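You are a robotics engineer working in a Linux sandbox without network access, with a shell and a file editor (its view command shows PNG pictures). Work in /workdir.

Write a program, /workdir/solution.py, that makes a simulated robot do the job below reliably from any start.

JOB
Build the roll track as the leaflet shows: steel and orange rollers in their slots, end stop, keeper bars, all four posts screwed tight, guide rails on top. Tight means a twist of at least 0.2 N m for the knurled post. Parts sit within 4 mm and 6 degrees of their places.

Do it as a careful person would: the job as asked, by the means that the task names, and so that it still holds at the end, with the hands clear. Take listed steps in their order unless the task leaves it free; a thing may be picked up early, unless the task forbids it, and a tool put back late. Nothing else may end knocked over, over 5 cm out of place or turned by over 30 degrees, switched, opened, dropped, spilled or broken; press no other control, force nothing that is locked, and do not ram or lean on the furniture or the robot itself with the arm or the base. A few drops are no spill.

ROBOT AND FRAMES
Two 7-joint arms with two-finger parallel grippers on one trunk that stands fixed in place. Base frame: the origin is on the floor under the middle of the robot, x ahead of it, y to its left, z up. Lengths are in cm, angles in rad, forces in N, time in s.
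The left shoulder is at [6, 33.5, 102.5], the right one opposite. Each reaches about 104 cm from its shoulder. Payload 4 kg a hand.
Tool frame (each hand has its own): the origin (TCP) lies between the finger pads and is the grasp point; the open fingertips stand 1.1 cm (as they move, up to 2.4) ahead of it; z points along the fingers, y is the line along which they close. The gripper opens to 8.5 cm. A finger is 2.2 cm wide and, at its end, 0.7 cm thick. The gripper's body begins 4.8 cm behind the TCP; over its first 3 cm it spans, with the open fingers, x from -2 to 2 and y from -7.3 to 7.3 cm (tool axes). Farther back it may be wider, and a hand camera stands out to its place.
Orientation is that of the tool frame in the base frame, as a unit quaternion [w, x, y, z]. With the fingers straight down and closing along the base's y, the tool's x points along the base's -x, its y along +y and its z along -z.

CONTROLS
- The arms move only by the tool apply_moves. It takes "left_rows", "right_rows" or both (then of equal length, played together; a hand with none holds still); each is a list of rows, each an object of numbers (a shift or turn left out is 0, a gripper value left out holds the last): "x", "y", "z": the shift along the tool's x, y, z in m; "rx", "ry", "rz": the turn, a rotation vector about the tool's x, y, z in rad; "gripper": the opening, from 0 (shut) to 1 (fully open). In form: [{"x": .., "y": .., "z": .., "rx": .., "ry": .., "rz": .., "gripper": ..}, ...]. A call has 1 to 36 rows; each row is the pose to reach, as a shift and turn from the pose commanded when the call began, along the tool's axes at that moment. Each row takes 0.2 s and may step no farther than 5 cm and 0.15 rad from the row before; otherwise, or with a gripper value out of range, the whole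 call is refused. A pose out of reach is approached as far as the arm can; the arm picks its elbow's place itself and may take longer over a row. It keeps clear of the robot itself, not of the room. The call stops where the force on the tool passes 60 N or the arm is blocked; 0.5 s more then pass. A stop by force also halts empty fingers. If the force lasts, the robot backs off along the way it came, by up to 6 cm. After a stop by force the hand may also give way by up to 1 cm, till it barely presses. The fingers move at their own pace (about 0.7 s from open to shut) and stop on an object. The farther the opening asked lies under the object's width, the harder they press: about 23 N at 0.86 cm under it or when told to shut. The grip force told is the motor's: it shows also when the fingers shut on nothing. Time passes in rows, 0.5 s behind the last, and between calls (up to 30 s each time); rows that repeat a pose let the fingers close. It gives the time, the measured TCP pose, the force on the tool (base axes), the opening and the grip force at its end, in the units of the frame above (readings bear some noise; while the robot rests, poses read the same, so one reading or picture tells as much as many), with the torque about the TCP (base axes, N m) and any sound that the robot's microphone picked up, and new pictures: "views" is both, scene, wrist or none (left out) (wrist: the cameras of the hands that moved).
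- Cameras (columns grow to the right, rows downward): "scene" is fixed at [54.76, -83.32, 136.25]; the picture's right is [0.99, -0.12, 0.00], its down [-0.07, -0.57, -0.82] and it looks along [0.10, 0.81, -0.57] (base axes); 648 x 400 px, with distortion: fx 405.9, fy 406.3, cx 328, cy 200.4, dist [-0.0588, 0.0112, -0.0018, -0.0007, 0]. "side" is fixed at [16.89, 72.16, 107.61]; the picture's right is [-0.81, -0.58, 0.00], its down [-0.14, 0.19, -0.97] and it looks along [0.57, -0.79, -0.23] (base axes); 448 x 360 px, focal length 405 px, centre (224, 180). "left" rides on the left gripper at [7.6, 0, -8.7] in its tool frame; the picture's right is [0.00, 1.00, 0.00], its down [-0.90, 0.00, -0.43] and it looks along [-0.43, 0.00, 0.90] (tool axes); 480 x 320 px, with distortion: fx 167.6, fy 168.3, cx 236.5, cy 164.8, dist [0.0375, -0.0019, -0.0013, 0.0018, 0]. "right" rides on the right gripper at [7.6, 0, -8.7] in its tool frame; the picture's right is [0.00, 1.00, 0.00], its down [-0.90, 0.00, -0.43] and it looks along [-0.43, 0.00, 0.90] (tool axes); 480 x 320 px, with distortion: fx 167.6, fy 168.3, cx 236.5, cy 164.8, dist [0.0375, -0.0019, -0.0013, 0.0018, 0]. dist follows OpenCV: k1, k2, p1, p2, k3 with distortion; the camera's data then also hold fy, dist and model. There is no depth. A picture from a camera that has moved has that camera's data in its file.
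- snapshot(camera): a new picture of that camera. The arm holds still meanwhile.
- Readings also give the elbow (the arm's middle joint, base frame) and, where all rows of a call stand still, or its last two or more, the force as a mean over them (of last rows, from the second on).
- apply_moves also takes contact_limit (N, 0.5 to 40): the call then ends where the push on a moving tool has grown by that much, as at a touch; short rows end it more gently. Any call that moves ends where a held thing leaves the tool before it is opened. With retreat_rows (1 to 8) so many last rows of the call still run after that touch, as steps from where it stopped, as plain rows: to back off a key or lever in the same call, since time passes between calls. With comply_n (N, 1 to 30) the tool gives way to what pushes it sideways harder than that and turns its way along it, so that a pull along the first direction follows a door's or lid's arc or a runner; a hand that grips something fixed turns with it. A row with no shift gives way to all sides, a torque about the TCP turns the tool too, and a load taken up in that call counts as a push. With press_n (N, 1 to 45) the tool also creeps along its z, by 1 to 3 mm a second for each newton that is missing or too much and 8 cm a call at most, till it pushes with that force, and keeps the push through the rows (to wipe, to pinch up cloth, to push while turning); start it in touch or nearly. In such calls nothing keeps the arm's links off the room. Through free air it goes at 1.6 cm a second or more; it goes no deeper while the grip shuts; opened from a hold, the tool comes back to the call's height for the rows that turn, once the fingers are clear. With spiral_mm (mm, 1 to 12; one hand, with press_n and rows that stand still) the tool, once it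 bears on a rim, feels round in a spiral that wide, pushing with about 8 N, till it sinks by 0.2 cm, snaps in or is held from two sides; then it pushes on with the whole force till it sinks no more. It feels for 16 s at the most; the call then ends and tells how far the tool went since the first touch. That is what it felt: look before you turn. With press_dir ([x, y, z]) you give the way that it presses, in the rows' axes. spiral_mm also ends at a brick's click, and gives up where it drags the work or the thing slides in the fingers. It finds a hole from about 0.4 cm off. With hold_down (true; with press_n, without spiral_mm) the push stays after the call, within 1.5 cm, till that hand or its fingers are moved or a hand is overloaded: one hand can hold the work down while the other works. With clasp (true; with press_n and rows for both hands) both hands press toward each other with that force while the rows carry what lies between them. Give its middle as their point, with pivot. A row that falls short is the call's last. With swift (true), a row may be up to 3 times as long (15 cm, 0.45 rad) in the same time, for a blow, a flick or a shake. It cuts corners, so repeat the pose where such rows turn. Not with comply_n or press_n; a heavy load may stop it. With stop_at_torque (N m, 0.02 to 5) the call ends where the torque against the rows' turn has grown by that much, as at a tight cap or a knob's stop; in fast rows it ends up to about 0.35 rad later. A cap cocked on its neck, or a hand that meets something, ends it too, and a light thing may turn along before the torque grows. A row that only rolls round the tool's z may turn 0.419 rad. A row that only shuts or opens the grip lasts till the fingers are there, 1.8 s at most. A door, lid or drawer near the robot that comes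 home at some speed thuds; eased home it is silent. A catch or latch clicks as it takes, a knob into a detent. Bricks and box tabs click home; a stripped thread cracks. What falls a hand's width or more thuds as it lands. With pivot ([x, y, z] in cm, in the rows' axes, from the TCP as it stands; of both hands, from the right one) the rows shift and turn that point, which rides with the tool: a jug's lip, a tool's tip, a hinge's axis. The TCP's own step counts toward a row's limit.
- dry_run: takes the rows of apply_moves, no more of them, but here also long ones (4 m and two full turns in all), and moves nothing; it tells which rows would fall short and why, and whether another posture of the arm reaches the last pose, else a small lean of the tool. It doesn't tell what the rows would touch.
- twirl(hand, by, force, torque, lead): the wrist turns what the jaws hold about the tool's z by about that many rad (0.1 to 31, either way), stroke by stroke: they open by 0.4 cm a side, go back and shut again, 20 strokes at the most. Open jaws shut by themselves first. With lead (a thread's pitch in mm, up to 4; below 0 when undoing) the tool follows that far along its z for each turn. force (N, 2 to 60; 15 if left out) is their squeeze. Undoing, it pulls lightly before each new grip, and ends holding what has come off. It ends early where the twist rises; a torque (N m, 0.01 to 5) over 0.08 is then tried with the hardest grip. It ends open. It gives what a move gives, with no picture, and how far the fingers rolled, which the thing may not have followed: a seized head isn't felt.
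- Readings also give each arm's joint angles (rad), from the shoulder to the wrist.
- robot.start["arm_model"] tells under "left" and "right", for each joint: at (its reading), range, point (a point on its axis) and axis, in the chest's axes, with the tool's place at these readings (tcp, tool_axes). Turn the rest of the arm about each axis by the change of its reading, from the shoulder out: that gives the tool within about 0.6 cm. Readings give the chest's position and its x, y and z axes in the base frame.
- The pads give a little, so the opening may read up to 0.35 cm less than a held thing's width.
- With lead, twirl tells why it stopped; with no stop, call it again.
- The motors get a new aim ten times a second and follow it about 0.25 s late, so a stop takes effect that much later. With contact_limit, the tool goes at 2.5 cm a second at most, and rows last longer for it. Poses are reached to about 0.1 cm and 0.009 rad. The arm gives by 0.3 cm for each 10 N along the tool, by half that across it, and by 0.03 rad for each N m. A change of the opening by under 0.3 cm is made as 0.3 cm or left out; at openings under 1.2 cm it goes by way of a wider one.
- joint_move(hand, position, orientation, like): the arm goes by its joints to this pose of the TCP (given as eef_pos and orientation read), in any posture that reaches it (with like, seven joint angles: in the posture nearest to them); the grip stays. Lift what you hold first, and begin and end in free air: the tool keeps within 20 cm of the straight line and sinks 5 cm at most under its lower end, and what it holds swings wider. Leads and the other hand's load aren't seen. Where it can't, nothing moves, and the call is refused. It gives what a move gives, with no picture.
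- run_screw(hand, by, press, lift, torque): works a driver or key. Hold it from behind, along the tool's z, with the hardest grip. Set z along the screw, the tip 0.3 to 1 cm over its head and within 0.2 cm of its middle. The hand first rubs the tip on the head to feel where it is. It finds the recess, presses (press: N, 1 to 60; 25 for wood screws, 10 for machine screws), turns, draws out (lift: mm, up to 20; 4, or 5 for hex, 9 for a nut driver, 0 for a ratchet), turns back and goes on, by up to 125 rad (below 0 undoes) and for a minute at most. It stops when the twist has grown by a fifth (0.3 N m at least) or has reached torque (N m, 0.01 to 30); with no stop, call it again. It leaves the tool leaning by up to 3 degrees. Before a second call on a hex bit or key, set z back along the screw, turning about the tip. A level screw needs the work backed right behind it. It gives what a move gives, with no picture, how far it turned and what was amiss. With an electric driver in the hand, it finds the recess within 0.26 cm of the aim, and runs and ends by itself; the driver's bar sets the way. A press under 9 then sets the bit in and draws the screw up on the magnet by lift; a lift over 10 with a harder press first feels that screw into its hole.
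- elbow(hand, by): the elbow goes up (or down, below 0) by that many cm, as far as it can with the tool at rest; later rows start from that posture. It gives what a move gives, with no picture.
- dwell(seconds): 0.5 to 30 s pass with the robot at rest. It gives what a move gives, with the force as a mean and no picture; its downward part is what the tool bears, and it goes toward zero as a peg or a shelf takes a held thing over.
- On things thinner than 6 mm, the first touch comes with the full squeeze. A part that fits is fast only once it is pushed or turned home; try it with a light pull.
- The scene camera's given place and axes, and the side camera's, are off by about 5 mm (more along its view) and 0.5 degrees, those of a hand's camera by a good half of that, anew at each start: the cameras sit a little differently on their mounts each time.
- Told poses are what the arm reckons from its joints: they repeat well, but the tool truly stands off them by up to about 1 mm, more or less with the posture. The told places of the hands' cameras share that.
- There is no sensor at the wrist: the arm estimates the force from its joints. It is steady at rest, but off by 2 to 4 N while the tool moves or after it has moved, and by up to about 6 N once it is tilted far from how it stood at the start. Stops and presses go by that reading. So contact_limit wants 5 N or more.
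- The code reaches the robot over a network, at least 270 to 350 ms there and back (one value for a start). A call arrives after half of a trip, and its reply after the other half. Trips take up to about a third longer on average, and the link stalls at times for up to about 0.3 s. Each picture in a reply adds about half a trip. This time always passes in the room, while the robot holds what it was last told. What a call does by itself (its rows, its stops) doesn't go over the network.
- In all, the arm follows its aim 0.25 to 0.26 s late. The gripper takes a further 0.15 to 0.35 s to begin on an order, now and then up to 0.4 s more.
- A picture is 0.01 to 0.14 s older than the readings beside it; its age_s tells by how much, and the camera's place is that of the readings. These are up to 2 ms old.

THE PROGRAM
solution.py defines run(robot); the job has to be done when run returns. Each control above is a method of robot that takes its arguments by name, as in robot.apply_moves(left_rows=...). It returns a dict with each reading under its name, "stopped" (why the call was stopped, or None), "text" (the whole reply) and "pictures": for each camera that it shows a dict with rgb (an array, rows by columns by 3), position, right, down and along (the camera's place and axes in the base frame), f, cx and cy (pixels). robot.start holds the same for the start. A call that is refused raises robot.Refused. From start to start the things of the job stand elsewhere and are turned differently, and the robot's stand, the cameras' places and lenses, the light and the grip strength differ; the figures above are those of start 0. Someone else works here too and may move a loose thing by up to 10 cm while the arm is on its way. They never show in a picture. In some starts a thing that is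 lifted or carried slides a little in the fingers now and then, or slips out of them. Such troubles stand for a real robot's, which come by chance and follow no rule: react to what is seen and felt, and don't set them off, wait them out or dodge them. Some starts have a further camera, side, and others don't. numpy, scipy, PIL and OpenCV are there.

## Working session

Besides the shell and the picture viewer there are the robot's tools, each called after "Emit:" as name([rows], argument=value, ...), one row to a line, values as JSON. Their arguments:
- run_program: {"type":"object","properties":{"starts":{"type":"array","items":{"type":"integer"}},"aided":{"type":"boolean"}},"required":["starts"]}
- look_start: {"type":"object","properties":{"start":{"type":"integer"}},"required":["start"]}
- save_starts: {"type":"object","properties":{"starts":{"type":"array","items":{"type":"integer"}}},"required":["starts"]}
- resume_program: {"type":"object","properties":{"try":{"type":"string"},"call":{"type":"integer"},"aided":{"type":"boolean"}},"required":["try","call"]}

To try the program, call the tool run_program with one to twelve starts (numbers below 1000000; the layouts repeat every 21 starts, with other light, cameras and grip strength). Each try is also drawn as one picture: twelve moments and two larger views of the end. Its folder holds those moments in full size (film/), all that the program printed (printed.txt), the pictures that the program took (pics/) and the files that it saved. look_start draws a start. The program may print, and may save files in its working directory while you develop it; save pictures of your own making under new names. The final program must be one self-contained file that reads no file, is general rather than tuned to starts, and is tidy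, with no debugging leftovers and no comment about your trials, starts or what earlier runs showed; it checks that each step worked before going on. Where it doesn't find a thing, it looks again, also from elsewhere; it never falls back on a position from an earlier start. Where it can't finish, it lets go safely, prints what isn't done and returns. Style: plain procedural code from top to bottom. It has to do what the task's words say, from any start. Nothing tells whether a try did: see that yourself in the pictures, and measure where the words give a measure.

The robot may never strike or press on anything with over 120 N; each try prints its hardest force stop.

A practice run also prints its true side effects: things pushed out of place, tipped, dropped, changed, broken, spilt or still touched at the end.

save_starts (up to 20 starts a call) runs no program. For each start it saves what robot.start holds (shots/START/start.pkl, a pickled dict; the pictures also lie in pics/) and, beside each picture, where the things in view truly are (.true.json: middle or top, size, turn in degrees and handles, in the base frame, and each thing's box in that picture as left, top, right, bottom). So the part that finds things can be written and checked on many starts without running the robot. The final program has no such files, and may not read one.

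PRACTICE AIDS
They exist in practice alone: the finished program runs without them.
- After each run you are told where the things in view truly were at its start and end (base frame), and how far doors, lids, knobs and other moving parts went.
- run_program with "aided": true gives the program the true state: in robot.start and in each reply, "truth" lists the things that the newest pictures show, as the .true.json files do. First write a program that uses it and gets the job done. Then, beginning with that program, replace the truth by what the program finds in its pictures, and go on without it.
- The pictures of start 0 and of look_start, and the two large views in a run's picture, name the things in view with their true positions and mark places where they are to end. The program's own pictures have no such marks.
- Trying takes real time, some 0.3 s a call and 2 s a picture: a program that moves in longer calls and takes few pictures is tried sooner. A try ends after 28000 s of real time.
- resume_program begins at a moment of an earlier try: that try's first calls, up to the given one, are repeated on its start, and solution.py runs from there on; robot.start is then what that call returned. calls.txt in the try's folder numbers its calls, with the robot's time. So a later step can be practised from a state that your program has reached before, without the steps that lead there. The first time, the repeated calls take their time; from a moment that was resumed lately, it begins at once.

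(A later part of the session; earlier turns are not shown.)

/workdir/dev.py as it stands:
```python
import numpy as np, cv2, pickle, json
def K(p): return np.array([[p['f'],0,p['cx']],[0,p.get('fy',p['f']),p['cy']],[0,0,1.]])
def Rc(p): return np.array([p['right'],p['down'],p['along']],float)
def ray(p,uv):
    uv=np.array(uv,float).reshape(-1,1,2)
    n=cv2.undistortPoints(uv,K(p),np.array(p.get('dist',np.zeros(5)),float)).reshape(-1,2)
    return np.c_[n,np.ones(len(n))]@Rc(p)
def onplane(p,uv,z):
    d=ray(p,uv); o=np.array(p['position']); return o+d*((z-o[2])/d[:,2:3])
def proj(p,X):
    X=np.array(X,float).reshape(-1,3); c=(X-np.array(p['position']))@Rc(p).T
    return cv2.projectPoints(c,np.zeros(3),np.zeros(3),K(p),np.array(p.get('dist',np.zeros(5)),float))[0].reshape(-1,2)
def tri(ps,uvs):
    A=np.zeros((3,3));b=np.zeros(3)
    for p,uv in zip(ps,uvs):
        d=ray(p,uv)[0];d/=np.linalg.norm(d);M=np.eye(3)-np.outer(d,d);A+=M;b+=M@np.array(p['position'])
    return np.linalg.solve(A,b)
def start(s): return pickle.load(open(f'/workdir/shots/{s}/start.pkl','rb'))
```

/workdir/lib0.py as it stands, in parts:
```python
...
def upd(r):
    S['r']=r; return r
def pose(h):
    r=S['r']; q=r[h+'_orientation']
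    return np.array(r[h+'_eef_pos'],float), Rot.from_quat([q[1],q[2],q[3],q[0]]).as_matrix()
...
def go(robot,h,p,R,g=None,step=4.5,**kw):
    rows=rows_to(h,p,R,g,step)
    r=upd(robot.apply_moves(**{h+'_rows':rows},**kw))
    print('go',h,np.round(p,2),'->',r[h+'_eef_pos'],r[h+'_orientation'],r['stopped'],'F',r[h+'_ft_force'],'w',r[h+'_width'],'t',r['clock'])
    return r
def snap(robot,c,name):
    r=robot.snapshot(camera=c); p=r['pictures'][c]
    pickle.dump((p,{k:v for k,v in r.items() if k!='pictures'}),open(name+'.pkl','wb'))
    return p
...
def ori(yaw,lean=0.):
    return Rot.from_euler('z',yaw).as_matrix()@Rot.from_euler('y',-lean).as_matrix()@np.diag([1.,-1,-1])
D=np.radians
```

Emit:
run_program(starts=[0], aided=true)

```text
start 0: the program ran to its end; ended at 58 s after 43 calls; force stops 0; side effects: none; picture: runs/004_start0/film.png
truly, at the start (base frame, cm): track frame middle [75.7, 1.3, 77.3], turned -97.0 degrees; steel roller middle [74.5, 22.7, 76.4], turned -99.0 degrees; steel roller middle [74.3, -30.3, 76.4], turned -77.0 degrees; rubber brake roller middle [76.7, 36.5, 76.4], turned -99.0 degrees; steel roller middle [72.7, -23.5, 76.4], turned -77.0 degrees; rubber brake roller middle [75.6, 29.6, 76.4], turned -99.0 degrees; end stop middle [76.0, -41.9, 76.5], turned -71.0 degrees; keeper bar middle [61.4, 17.1, 74.4], turned -82.0 degrees; guide rail middle [55.7, 15.2, 74.6], turned -87.0 degrees; keeper bar middle [60.4, -14.1, 74.4], turned -88.0 degrees; guide rail middle [56.1, -12.4, 74.6], turned -92.0 degrees; knurled post middle [65.6, 38.8, 77.0], turned -103.0 degrees; knurled post middle [64.6, -39.9, 77.0], turned -75.0 degrees; knurled post middle [60.2, 33.2, 77.0], turned -106.0 degrees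; knurled post middle [62.7, -31.7, 77.0], turned -68.0 degrees; short roller rack middle [73.5, -26.8, 74.5], turned -77.0 degrees
truly, at the end (base frame, cm): track frame middle [75.7, 1.3, 77.3], turned -97.0 degrees; steel roller middle [74.5, 22.7, 76.4], turned -99.0 degrees; steel roller middle [74.3, -30.3, 76.4], turned -77.0 degrees; rubber brake roller middle [76.7, 36.5, 76.4], turned -99.0 degrees; steel roller middle [72.7, -23.5, 76.4], turned -77.0 degrees; rubber brake roller middle [75.6, 29.6, 76.4], turned -99.0 degrees; end stop middle [76.0, -41.9, 76.5], turned -71.0 degrees; keeper bar middle [61.4, 17.1, 74.4], turned -82.0 degrees; guide rail middle [55.7, 15.2, 74.6], turned -87.0 degrees; keeper bar middle [60.4, -14.1, 74.4], turned -88.0 degrees; guide rail middle [56.1, -12.4, 74.6], turned -92.0 degrees; knurled post middle [65.6, 38.8, 77.0], turned -103.0 degrees; knurled post middle [64.6, -39.9, 77.0], turned -75.0 degrees; knurled post middle [60.2, 33.2, 77.0], turned -106.0 degrees; knurled post middle [62.7, -31.7, 77.0], turned -68.0 degrees; short roller rack middle [73.5, -26.8, 74.5], turned -77.0 degrees
] -> [70.03, -7.99, 92.01] [0.001, 0.966, 0.001, 0.259] None F [-1.5, 0.3, 0.5] w 8.47 t 32.0
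go right [ 72 -10  85] -> [72.01, -9.98, 84.96] [-0.001, 0.966, 0.001, 0.259] None F [-2.7, 0.0, 1.0] w 8.47 t 33.7
go right [72  0 85] -> [72.06, -0.1, 84.98] [0.0, 0.966, -0.002, 0.257] None F [-1.0, 0.5, 0.1] w 8.47 t 35.6
go right [80 -5 85] -> [79.89, -4.97, 84.99] [0.0, 0.966, -0.001, 0.259] None F [-2.2, 1.1, 0.1] w 8.47 t 37.6
go right [ 60 -33  84] -> [60.14, -32.92, 84.0] [-0.002, 0.966, 0.003, 0.259] None F [-1.9, 0.9, 1.1] w 8.47 t 41.2
go right [ 73 -41  84] -> [72.9, -41.1, 84.07] [0.0, 0.966, 0.0, 0.26] None F [-1.4, 1.0, -0.6] w 8.47 t 44.1
go right [ 60 -35 100] -> [60.15, -34.9, 99.96] [0.001, 0.966, -0.001, 0.258] None F [-1.2, 1.1, 0.3] w 8.47 t 47.1
go left [70 20 98] -> [43.98, 30.82, 105.06] [-0.001, 0.546, 0.838, 0.003] None F [0.0, -0.8, 1.2] w 8.53 t 48.1
go left [91.29 16.63 91.39] -> [44.17, 30.75, 104.95] [0.001, 0.546, 0.838, 0.004] None F [-0.2, -1.1, 0.8] w 0.0 t 49.8
go left [86.65 15.44 83.64] -> [44.24, 30.58, 104.85] [0.003, 0.55, 0.835, 0.009] None F [0.8, -0.2, 1.8] w 0.0 t 51.2
go left [78.44 13.27 84.5 ] -> [44.38, 30.42, 104.67] [0.001, 0.553, 0.833, 0.014] None F [-0.1, 0.2, 0.4] w 0.0 t 52.8
go left [70 20 98] -> [44.46, 30.23, 104.52] [0.005, 0.553, 0.833, 0.016] None F [1.7, -0.7, 0.6] w 8.53 t 54.8
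go left [72 10 85] -> [44.51, 30.07, 104.38] [0.005, 0.557, 0.83, 0.016] None F [1.1, 0.5, 0.9] w 8.53 t 55.8
go left [80 10 85] -> [44.65, 29.94, 104.22] [0.003, 0.561, 0.828, 0.02] None F [-0.2, 0.6, 0.8] w 8.53 t 57.3
clock: 57.3
left_eef_pos: [44.65, 29.94, 104.22]
left_orientation: [0.003, 0.561, 0.828, 0.02]
left_ft_force: [-0.2, 0.6, 0.8]
left_ft_torque: [-0.13, -0.01, 0.02]
left_width: 8.53
left_grasp_force: 0.1
left_joint angles: [-0.613, 1.131, -2.115, 1.641, 1.075, 2.044, 3.07]
left_elbow: [36.1, 56.01, 120.89]
left hand out of reach, approached as far as the arm can: row 1 (row 1: joint 6, 7 at its end (1 is at the shoulder); short by 2.8 cm and 0.122 rad)
right_eef_pos: [60.13, -34.9, 99.97]
right_orientation: [0.001, 0.966, 0.0, 0.258]
right_ft_force: [-1.0, 0.8, 0.0]
right_ft_torque: [-0.22, -0.36, -0.07]
right_width: 8.47
right_grasp_force: 0.0
right_joint angles: [-0.822, 0.525, -1.133, 1.799, 0.878, 0.719, -0.7]
right_elbow: [19.28, -48.7, 139.19]
left joints allow a turn about the tool's z of: [0.0, -6.283]
chest position: [0.0, 0.01, 102.48]
chest axes: [[1.0, 0.0, 0.0], [0.0, 1.0, 0.0], [0.0, 0.0, 1.0]]
```

```bash
cd /workdir; python3 -c "
from dev import *
ims=[cv2.resize(pickle.load(open(f'runs/004_start0/l{i}.pkl','rb'))[0]['rgb'][20:260,60:420],None,fx=2.2,fy=2.2,interpolation=cv2.INTER_CUBIC)[:,:,::-1] for i in range(6)]
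cv2.imwrite('pics/a.png',np.vstack([np.hstack([ims[i+1],ims[i]]) for i in (0,2,4)]))
ims=[cv2.resize(pickle.load(open(f'runs/004_start0/f{i}.pkl','rb'))[0]['rgb'],None,fx=1.7,fy=1.7,interpolation=cv2.INTER_CUBIC)[:,:,::-1] for i in range(6)]
cv2.imwrite('pics/b.png',np.vstack([np.hstack([ims[i],ims[i+1]]) for i in (0,2,4)]))
"
```

```text
(no output)
```

View /workdir/pics/a.png

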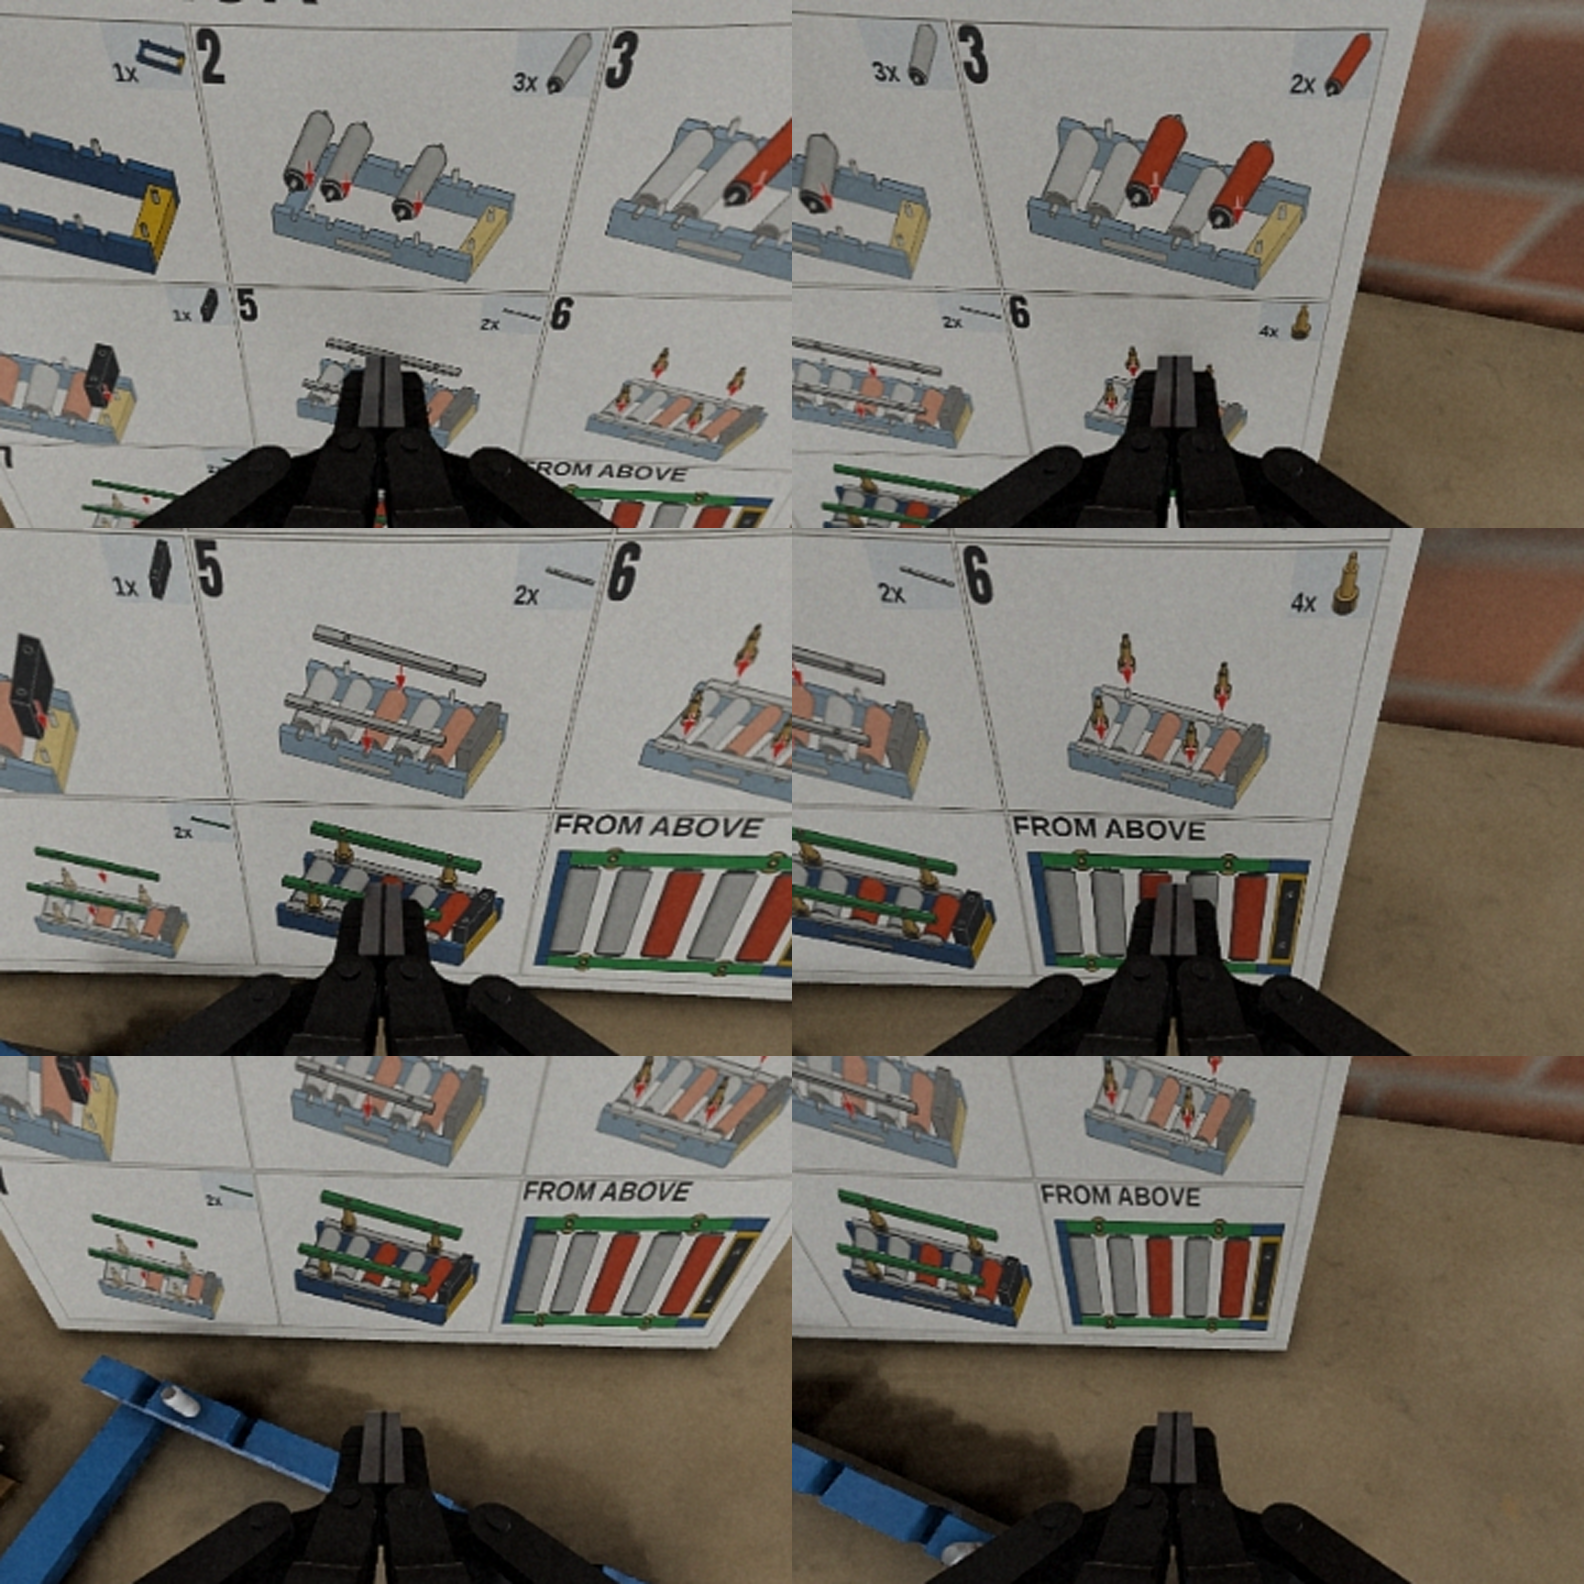

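View /workdir/pics/b.png

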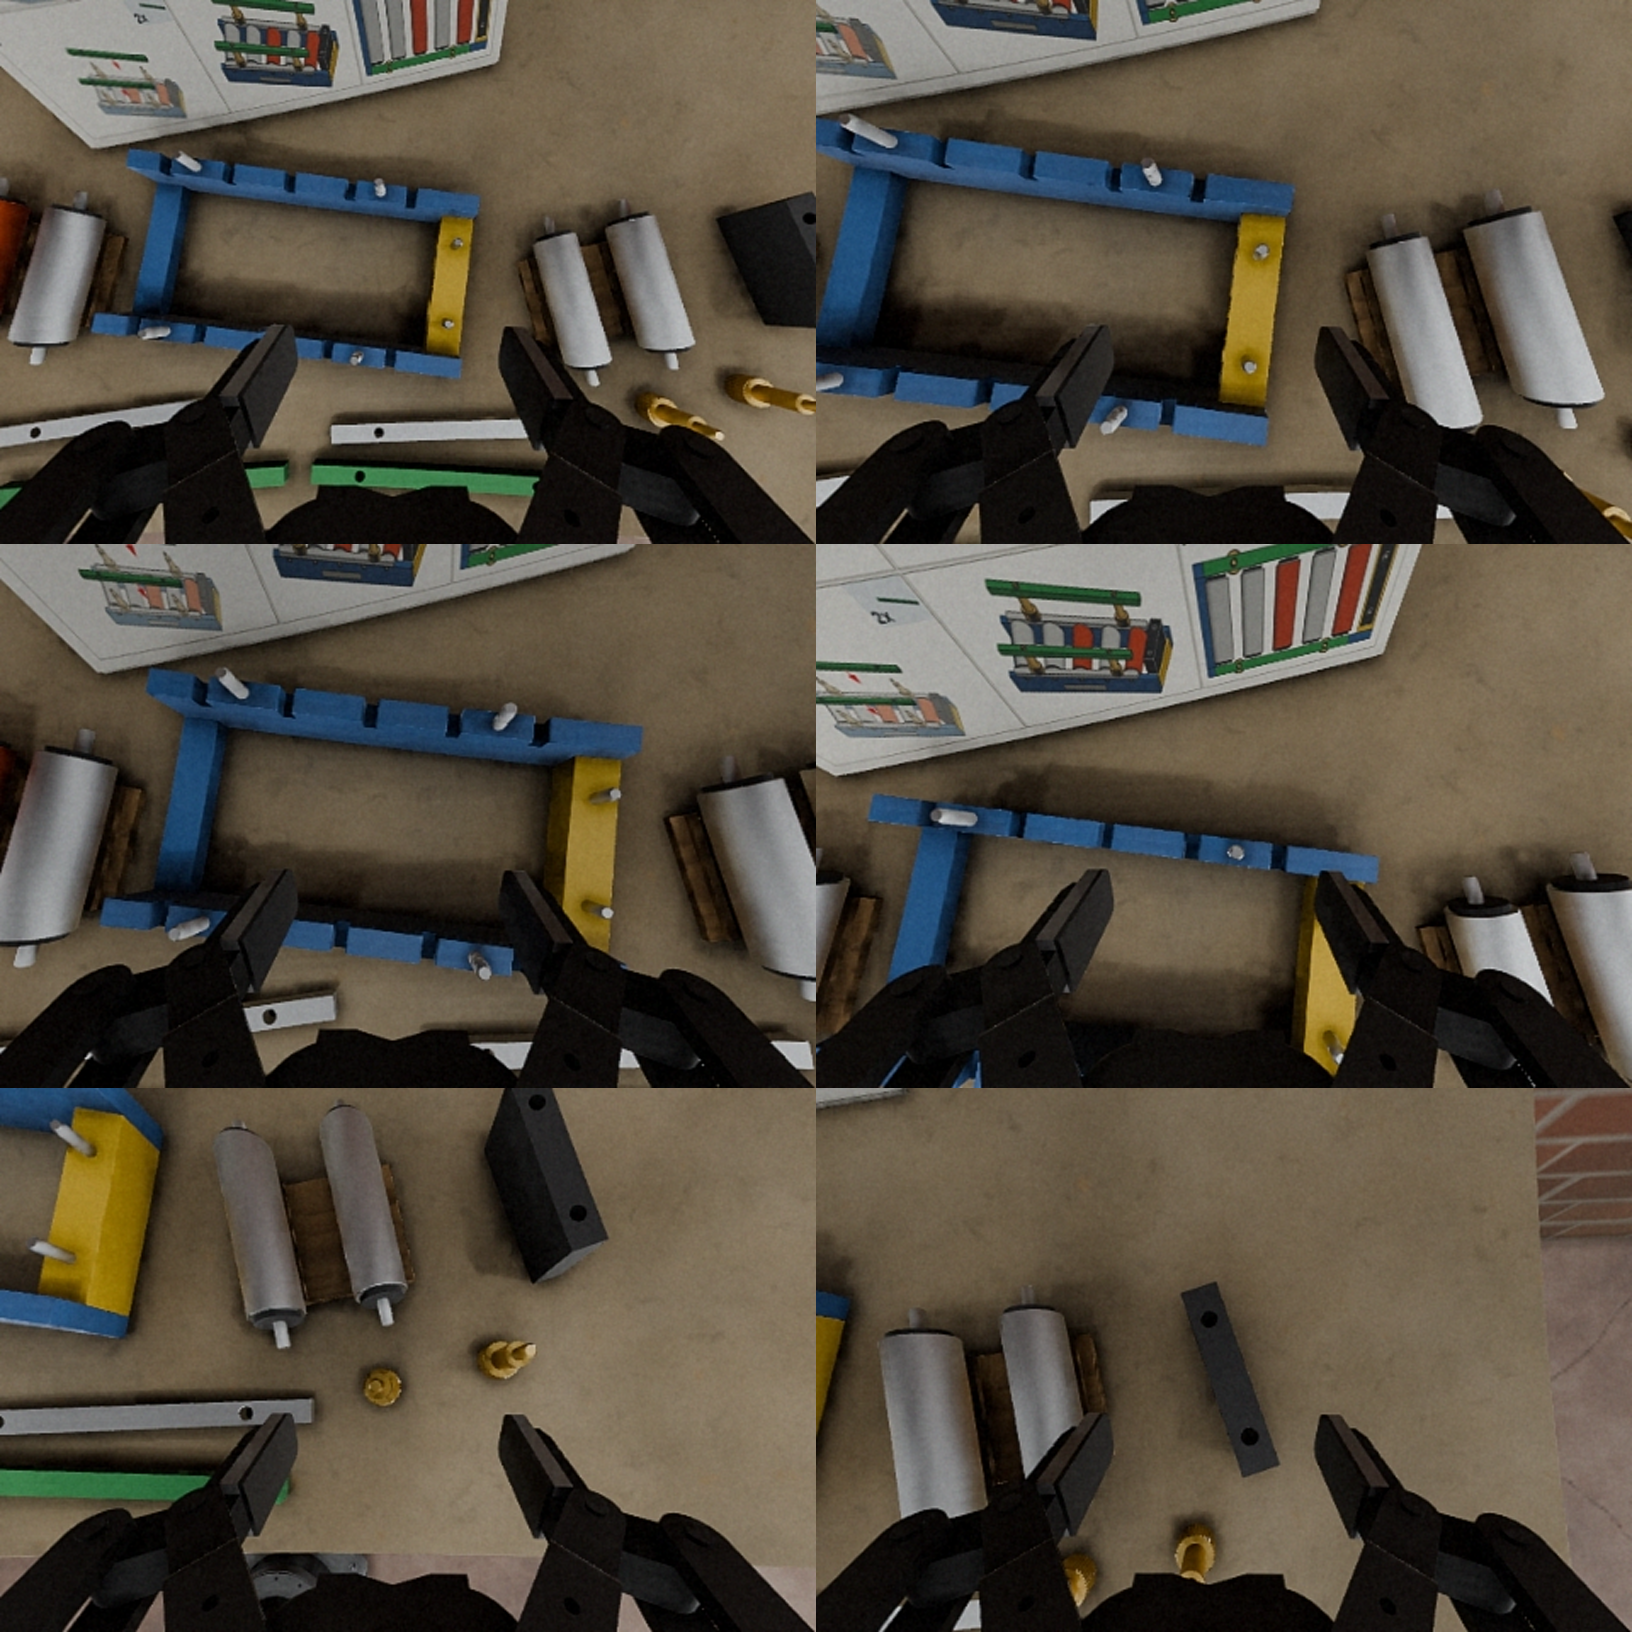

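```bash
cd /workdir; cat >> dev.py <<'E'
def load(run,name): return pickle.load(open(f'/workdir/runs/{run}/{name}.pkl','rb'))[0]
def rect(p,o,a,b,ra,rb,res=.025,grid=1):
    A=np.arange(ra[0],ra[1],res);B=np.arange(rb[1],rb[0],-res)
    X=np.array(o)+A[None,:,None]*np.array(a)+B[:,None,None]*np.array(b)
    c=(X-np.array(p['position']))@Rc(p).T; x=c[...,0]/c[...,2];y=c[...,1]/c[...,2]
    k=p.get('dist',np.zeros(5));r2=x*x+y*y;s=1+k[0]*r2+k[1]*r2*r2
    u=p['f']*(x*s+2*k[2]*x*y+k[3]*(r2+2*x*x))+p['cx'];v=p.get('fy',p['f'])*(y*s+k[2]*(r2+2*y*y)+2*k[3]*x*y)+p['cy']
    im=cv2.remap(p['rgb'],u.astype('f4'),v.astype('f4'),cv2.INTER_CUBIC)[:,:,::-1].copy()
    im=(255*(im/255.)**.7).astype('u1')
    if grid:
        for g in np.arange(np.ceil(ra[0]),ra[1],grid):
            i=int(round((g-ra[0])/res));im[::4,min(i,im.shape[1]-1)]=(0,0,255);cv2.putText(im,f'{g:g}',(i+2,10),0,.35,(0,0,255))
        for g in np.arange(np.ceil(rb[0]),rb[1],grid):
            i=int(round((rb[1]-g)/res));im[min(i,im.shape[0]-1),::4]=(0,0,255);cv2.putText(im,f'{g:g}',(2,i-2),0,.35,(0,0,255))
    return im
def axes(deg):
    t=np.radians(deg);return np.array([np.cos(t),np.sin(t),0]),np.array([-np.sin(t),np.cos(t),0])
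E
python3 -c "
from dev import *
u,v=axes(-97)
r='004_start0'
f=lambda n:load(r,n)
# stud tops, slot corners from montage pixels
def P(n,x,y):
    i=int(n[1]);return f(n),((x-816*(i%2))/1.7-.2,(y-544*(i//2))/1.7-.2)
def T(*a):
    X=tri([x[0] for x in a],[x[1] for x in a]);d=X-[75.7,1.3,0];print(np.round([d@u,d@v,d[2]],2))
T(P('f0',478,196),P('f1',1294,185),P('f2',643,727),P('f3',1380,857))
T(P('f0',128,150),P('f2',147,668),P('f3',869,793))
T(P('f0',379,184),P('f1',1149,165),P('f2',510,708),P('f3',1235,852))
T(P('f0',181,157),P('f1',846,121),P('f2',222,674),P('f3',937,816))
T(P('f1',1264,251),P('f2',617,794),P('f4',55,1126))
T(P('f1',1250,368),P('f2',609,913),P('f4',33,1243),P('f3',1337,1058))
ims=[rect(f(n),[75.7,1.3,78.2],u,v,(-17,17),(-9,9),.025) for n in ('f2','f1')]
cv2.imwrite('pics/a.png',np.vstack(ims))
"
cat lib0.py > solution.py; cat >> solution.py <<'E'
def tr(r,name='track frame'):
    print([ (t['name'],t['centre'],t['yaw']) for t in r.get('truth',{}).get('things',[]) if t['name']==name] if isinstance(r.get('truth'),dict) else str(r.get('truth'))[:600])
def run(robot):
    upd(robot.start)
    h='right'
    go(robot,'left',[44,38,105],ori(D(-90)))
    go(robot,h,[50,-25,100],ori(D(90)))
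    t=D(-97);u=np.array([np.cos(t),np.sin(t),0]);v=np.array([-np.sin(t),np.cos(t),0])
    c=np.array([75.7,1.3,0])
    R=ori(D(83),D(20))
    p=c-7*v+0*u
    go(robot,h,p+[0,0,88],R,g=.5)
    snap(robot,h,'a0')
    go(robot,h,p+[0,0,77.3],R,contact_limit=12)
    r=go(robot,h,p+[0,0,77.3],R,g=0.)
    r=upd(robot.apply_moves(right_rows=[{}]*3));print(r['text'])
    snap(robot,h,'a1')
    r=go(robot,h,p+[-3,0,77.3],R,step=.5,contact_limit=25);print(r['text'])
    r=upd(robot.dwell(seconds=1));print(r['text'])
    snap(robot,h,'a2')
    p=pose(h)[0]
    r=go(robot,h,p+[0,0,1],R,step=.5,contact_limit=20);print(r['text'])
    r=upd(robot.dwell(seconds=1));print(r['text'])
    r=go(robot,h,p,R,step=.5)
    r=go(robot,h,p,R,g=.5)
    r=go(robot,h,p+[0,0,12],R)
    r=robot.snapshot(camera='scene');tr(r)
E
```

```text
[15.1   7.73 78.88]
[-15.82   7.9   78.64]
[ 6.47  7.05 80.65]
[-9.59  7.03 80.83]
[13.76  3.39 79.1 ]
[13.62 -3.59 79.01]
```

View /workdir/pics/a.png

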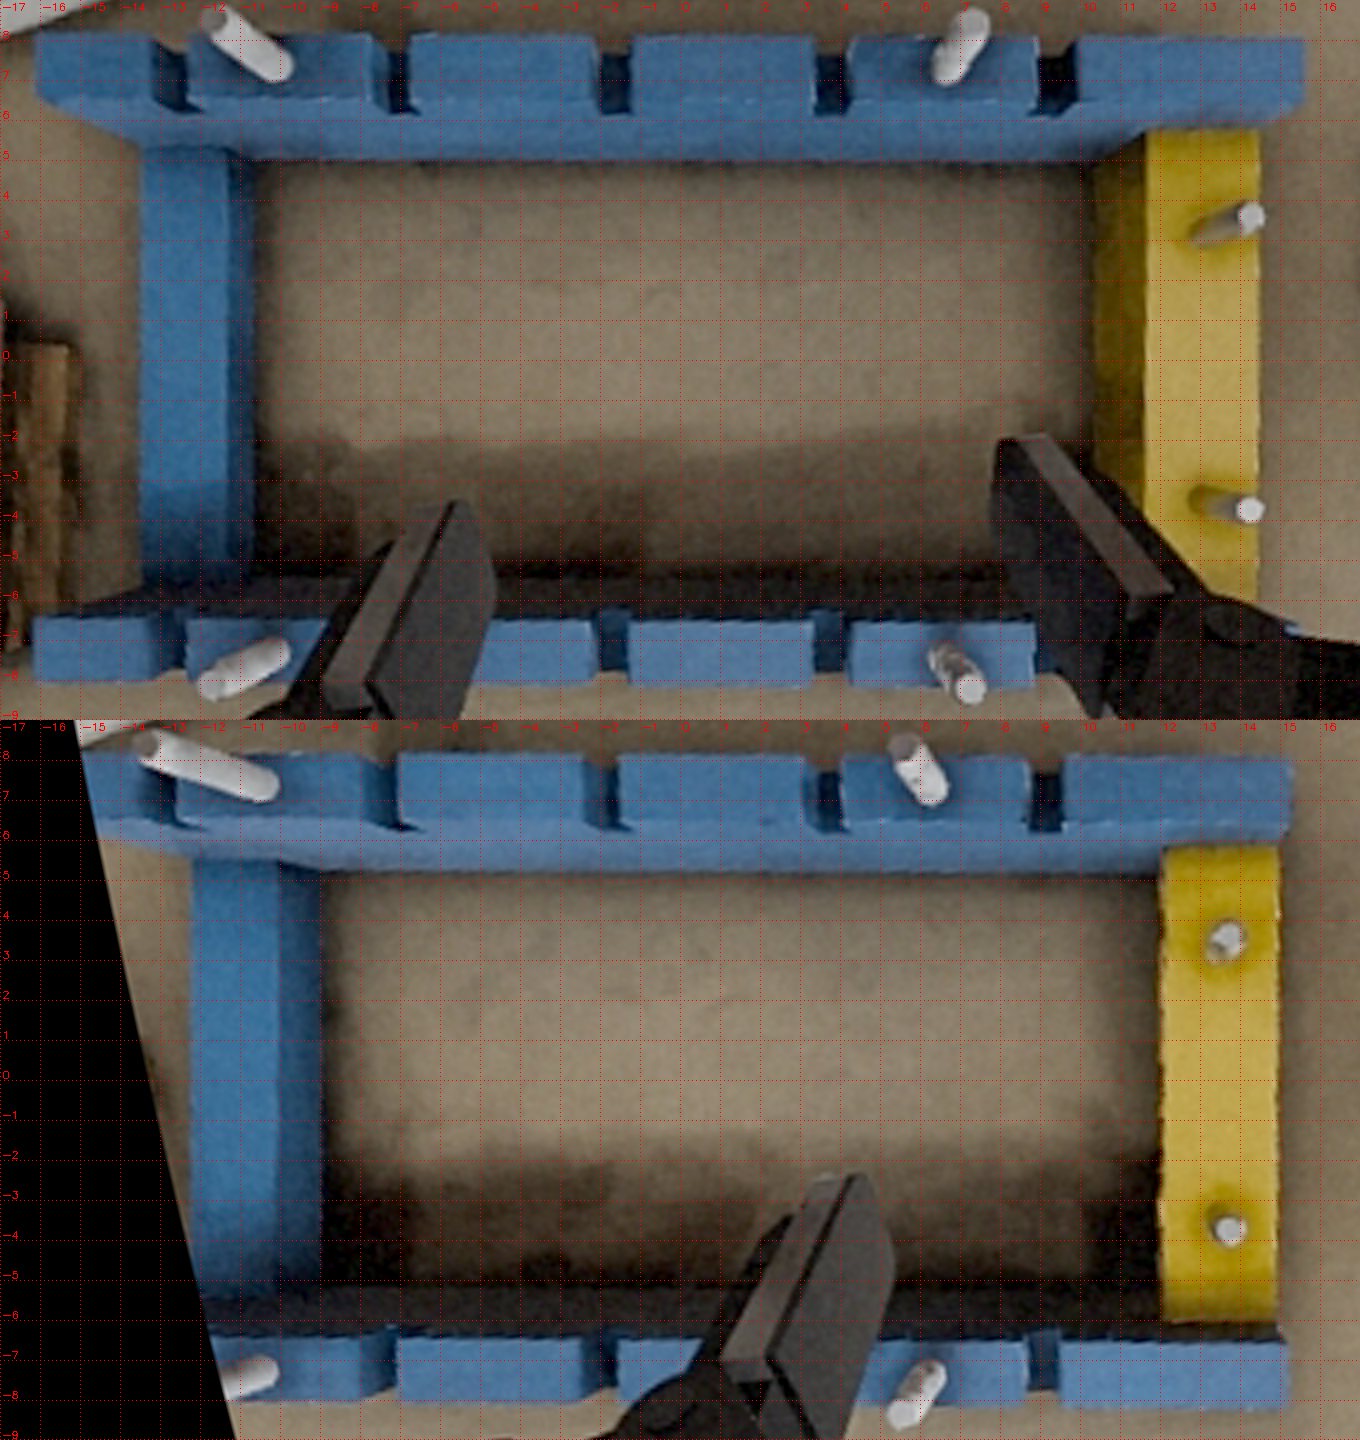

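Emit:
run_program(starts=[0], aided=true)

```text
start 0: the program ran to its end; ended at 31 s after 17 calls; force stops 0; side effects: none; picture: runs/005_start0/film.png
truly, at the start (base frame, cm): track frame middle [75.7, 1.3, 77.3], turned -97.0 degrees; steel roller middle [74.5, 22.7, 76.4], turned -99.0 degrees; steel roller middle [74.3, -30.3, 76.4], turned -77.0 degrees; rubber brake roller middle [76.7, 36.5, 76.4], turned -99.0 degrees; steel roller middle [72.7, -23.5, 76.4], turned -77.0 degrees; rubber brake roller middle [75.6, 29.6, 76.4], turned -99.0 degrees; end stop middle [76.0, -41.9, 76.5], turned -71.0 degrees; keeper bar middle [61.4, 17.1, 74.4], turned -82.0 degrees; guide rail middle [55.7, 15.2, 74.6], turned -87.0 degrees; keeper bar middle [60.4, -14.1, 74.4], turned -88.0 degrees; guide rail middle [56.1, -12.4, 74.6], turned -92.0 degrees; knurled post middle [65.6, 38.8, 77.0], turned -103.0 degrees; knurled post middle [64.6, -39.9, 77.0], turned -75.0 degrees; knurled post middle [60.2, 33.2, 77.0], turned -106.0 degrees; knurled post middle [62.7, -31.7, 77.0], turned -68.0 degrees; short roller rack middle [73.5, -26.8, 74.5], turned -77.0 degrees
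truly, at the end (base frame, cm): track frame middle [73.4, 1.1, 77.3], turned -98.0 degrees; steel roller middle [74.5, 22.7, 76.4], turned -99.0 degrees; steel roller middle [74.3, -30.3, 76.4], turned -77.0 degrees; rubber brake roller middle [76.7, 36.5, 76.4], turned -99.0 degrees; steel roller middle [72.7, -23.5, 76.4], turned -77.0 degrees; rubber brake roller middle [75.6, 29.6, 76.4], turned -99.0 degrees; end stop middle [76.0, -41.9, 76.5], turned -71.0 degrees; keeper bar middle [61.4, 17.1, 74.4], turned -82.0 degrees; guide rail middle [55.7, 15.2, 74.6], turned -87.0 degrees; keeper bar middle [60.4, -14.1, 74.4], turned -88.0 degrees; guide rail middle [56.1, -12.4, 74.6], turned -92.0 degrees; knurled post middle [65.6, 38.8, 77.0], turned -103.0 degrees; knurled post middle [64.6, -39.9, 77.0], turned -75.0 degrees; knurled post middle [60.2, 33.2, 77.0], turned -106.0 degrees; knurled post middle [62.7, -31.7, 77.0], turned -68.0 degrees; long roller rack middle [75.6, 29.8, 74.5], turned -99.0 degrees
105.02]
left_orientation: [0.001, 0.707, -0.707, 0.0]
left_ft_force: [0.9, -1.2, 0.7]
left_ft_torque: [0.24, 0.15, 0.01]
left_width: 8.53
left_grasp_force: 0.0
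left_joint angles: [-0.403, 0.206, -0.332, 1.625, 0.068, 1.323, 1.632]
left_elbow: [13.51, 36.79, 143.67]
right_eef_pos: [65.99, 1.81, 77.56]
right_orientation: [-0.116, 0.739, 0.652, 0.125]
right_ft_force: [4.4, 0.4, -12.5]
right_ft_torque: [0.07, 0.08, 0.46]
right_width: 1.6
right_grasp_force: 23.1
right_joint angles: [0.091, 1.208, -0.805, 1.021, 0.552, 0.937, 0.761]
right_elbow: [45.1, -30.21, 117.89]
right joints allow a turn about the tool's z of: [4.538, -2.618]
chest position: [0.03, 0.01, 102.48]
chest axes: [[1.0, 0.0, -0.0004], [0.0, 1.0, 0.0], [0.0004, 0.0, 1.0]]
clock: 25.4
left_eef_pos: [44.0, 37.97, 105.02]
left_orientation: [0.001, 0.707, -0.707, 0.0]
left_ft_force: [0.8, -1.1, 0.5]
left_mean force: [0.87, -1.13, 0.54]
left_ft_torque: [0.22, 0.14, 0.05]
left_width: 8.53
left_grasp_force: 0.0
left_joint angles: [-0.403, 0.206, -0.332, 1.625, 0.068, 1.323, 1.632]
left_elbow: [13.51, 36.79, 143.67]
right_eef_pos: [65.99, 1.81, 77.58]
right_orientation: [-0.117, 0.738, 0.653, 0.124]
right_ft_force: [3.7, 1.0, -12.0]
right_mean force: [3.98, 0.79, -12.27]
right_ft_torque: [-0.2, -0.04, 0.65]
right_width: 1.6
right_grasp_force: 23.0
right_joint angles: [0.091, 1.208, -0.805, 1.019, 0.552, 0.939, 0.763]
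right_elbow: [45.1, -30.21, 117.81]
chest position: [0.04, 0.01, 102.48]
chest axes: [[1.0, 0.0, -0.0004], [0.0, 1.0, 0.0], [0.0004, 0.0, 1.0]]
go right [66.56  1.79 77.31] -> [66.33, 2.08, 77.59] [-0.116, 0.742, 0.647, 0.128] None F [-1.5, 0.3, -12.3] w 1.6 t 26.6
go right [66.56  1.79 77.31] -> [66.76, 1.73, 77.94] [-0.113, 0.737, 0.652, 0.139] None F [0.2, 1.5, 1.7] w 4.28 t 28.3
go right [66.56  1.79 89.31] -> [66.57, 1.85, 89.14] [-0.114, 0.738, 0.652, 0.131] None F [-0.4, 0.0, 0.4] w 4.28 t 30.5
[{'name': 'track frame', 'centre': [73.4, 1.1, 77.3], 'size': [30.8, 15.8, 6.6], 'yaw': -98.0, 'tilt': 0, 'foot_top_z': [74.0, 80.6]}, {'name': 'steel roller', 'centre': [74.5, 22.7, 76.4], 'size': [3.6, 3.6, 15.6], 'yaw': -99.0, 'tilt': 90, 'foot_top_z': [74.4, 78.3]}, {'name': 'steel roller', 'centre': [74.3, -30.3, 76.4], 'size': [3.6, 3.6, 15.6], 'yaw': -77.0, 'tilt': 90, 'foot_top_z': [74.4, 78.3]}, {'name': 'rubber brake roller', 'centre': [76.7, 36.5, 76.4], 'size': [3.6, 3.6, 15.6], 'yaw': -99.0, 'tilt': 90, 'foot_top_z': [74.4, 78.3]}, {'name': 'steel roller', 'centre': [72.7, -23.5,
```

```bash
cd /workdir; grep -E "^go|right_mean|right_ft_torque|stopped|right hand" runs/005_start0/printed.txt | cut -c1-200; python3 -c "
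from dev import *
ims=[cv2.resize(load('005_start0',f'a{i}')['rgb'],None,fx=1.5,fy=1.5,interpolation=cv2.INTER_CUBIC)[:,:,::-1] for i in (0,1)]
cv2.imwrite('pics/a.png',np.hstack(ims))
"
```

```text
go left [ 44  38 105] -> [43.96, 38.02, 105.01] [0.001, 0.708, -0.706, 0.0] None F [0.7, -0.5, 0.1] w 8.53 t 3.2
go right [ 50 -25 100] -> [50.02, -25.02, 99.98] [0.0, 0.708, 0.706, 0.0] None F [-1.7, -0.8, 1.8] w 8.53 t 6.4
go right [68.75  2.15 88.  ] -> [68.7, 2.17, 87.92] [-0.114, 0.739, 0.651, 0.13] None F [-1.7, -0.2, 0.7] w 4.25 t 8.9
go right [68.75  2.15 77.3 ] -> [68.75, 2.13, 77.34] [-0.114, 0.735, 0.655, 0.131] None F [-1.2, 0.8, 1.9] w 4.25 t 14.4
go right [68.75  2.15 77.3 ] -> [68.55, 2.29, 77.23] [-0.118, 0.737, 0.653, 0.127] None F [-3.3, 0.5, 1.2] w 1.6 t 16.1
right_mean force: [-2.95, 1.02, 1.23]
right_ft_torque: [-0.05, -0.2, 0.15]
go right [65.75  2.15 77.3 ] -> [66.59, 1.79, 77.31] [-0.115, 0.734, 0.656, 0.133] None F [7.8, 2.4, -0.2] w 1.6 t 20.1
right_ft_torque: [-0.22, -0.37, 0.5]
right_mean force: [8.46, 1.64, 0.35]
right_ft_torque: [-0.17, 0.06, 0.67]
go right [66.56  1.79 78.31] -> [65.99, 1.81, 77.56] [-0.116, 0.739, 0.652, 0.125] None F [4.4, 0.4, -12.5] w 1.6 t 23.6
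right_ft_torque: [0.07, 0.08, 0.46]
right_mean force: [3.98, 0.79, -12.27]
right_ft_torque: [-0.2, -0.04, 0.65]
go right [66.56  1.79 77.31] -> [66.33, 2.08, 77.59] [-0.116, 0.742, 0.647, 0.128] None F [-1.5, 0.3, -12.3] w 1.6 t 26.6
go right [66.56  1.79 77.31] -> [66.76, 1.73, 77.94] [-0.113, 0.737, 0.652, 0.139] None F [0.2, 1.5, 1.7] w 4.28 t 28.3
go right [66.56  1.79 89.31] -> [66.57, 1.85, 89.14] [-0.114, 0.738, 0.652, 0.131] None F [-0.4, 0.0, 0.4] w 4.28 t 30.5
```

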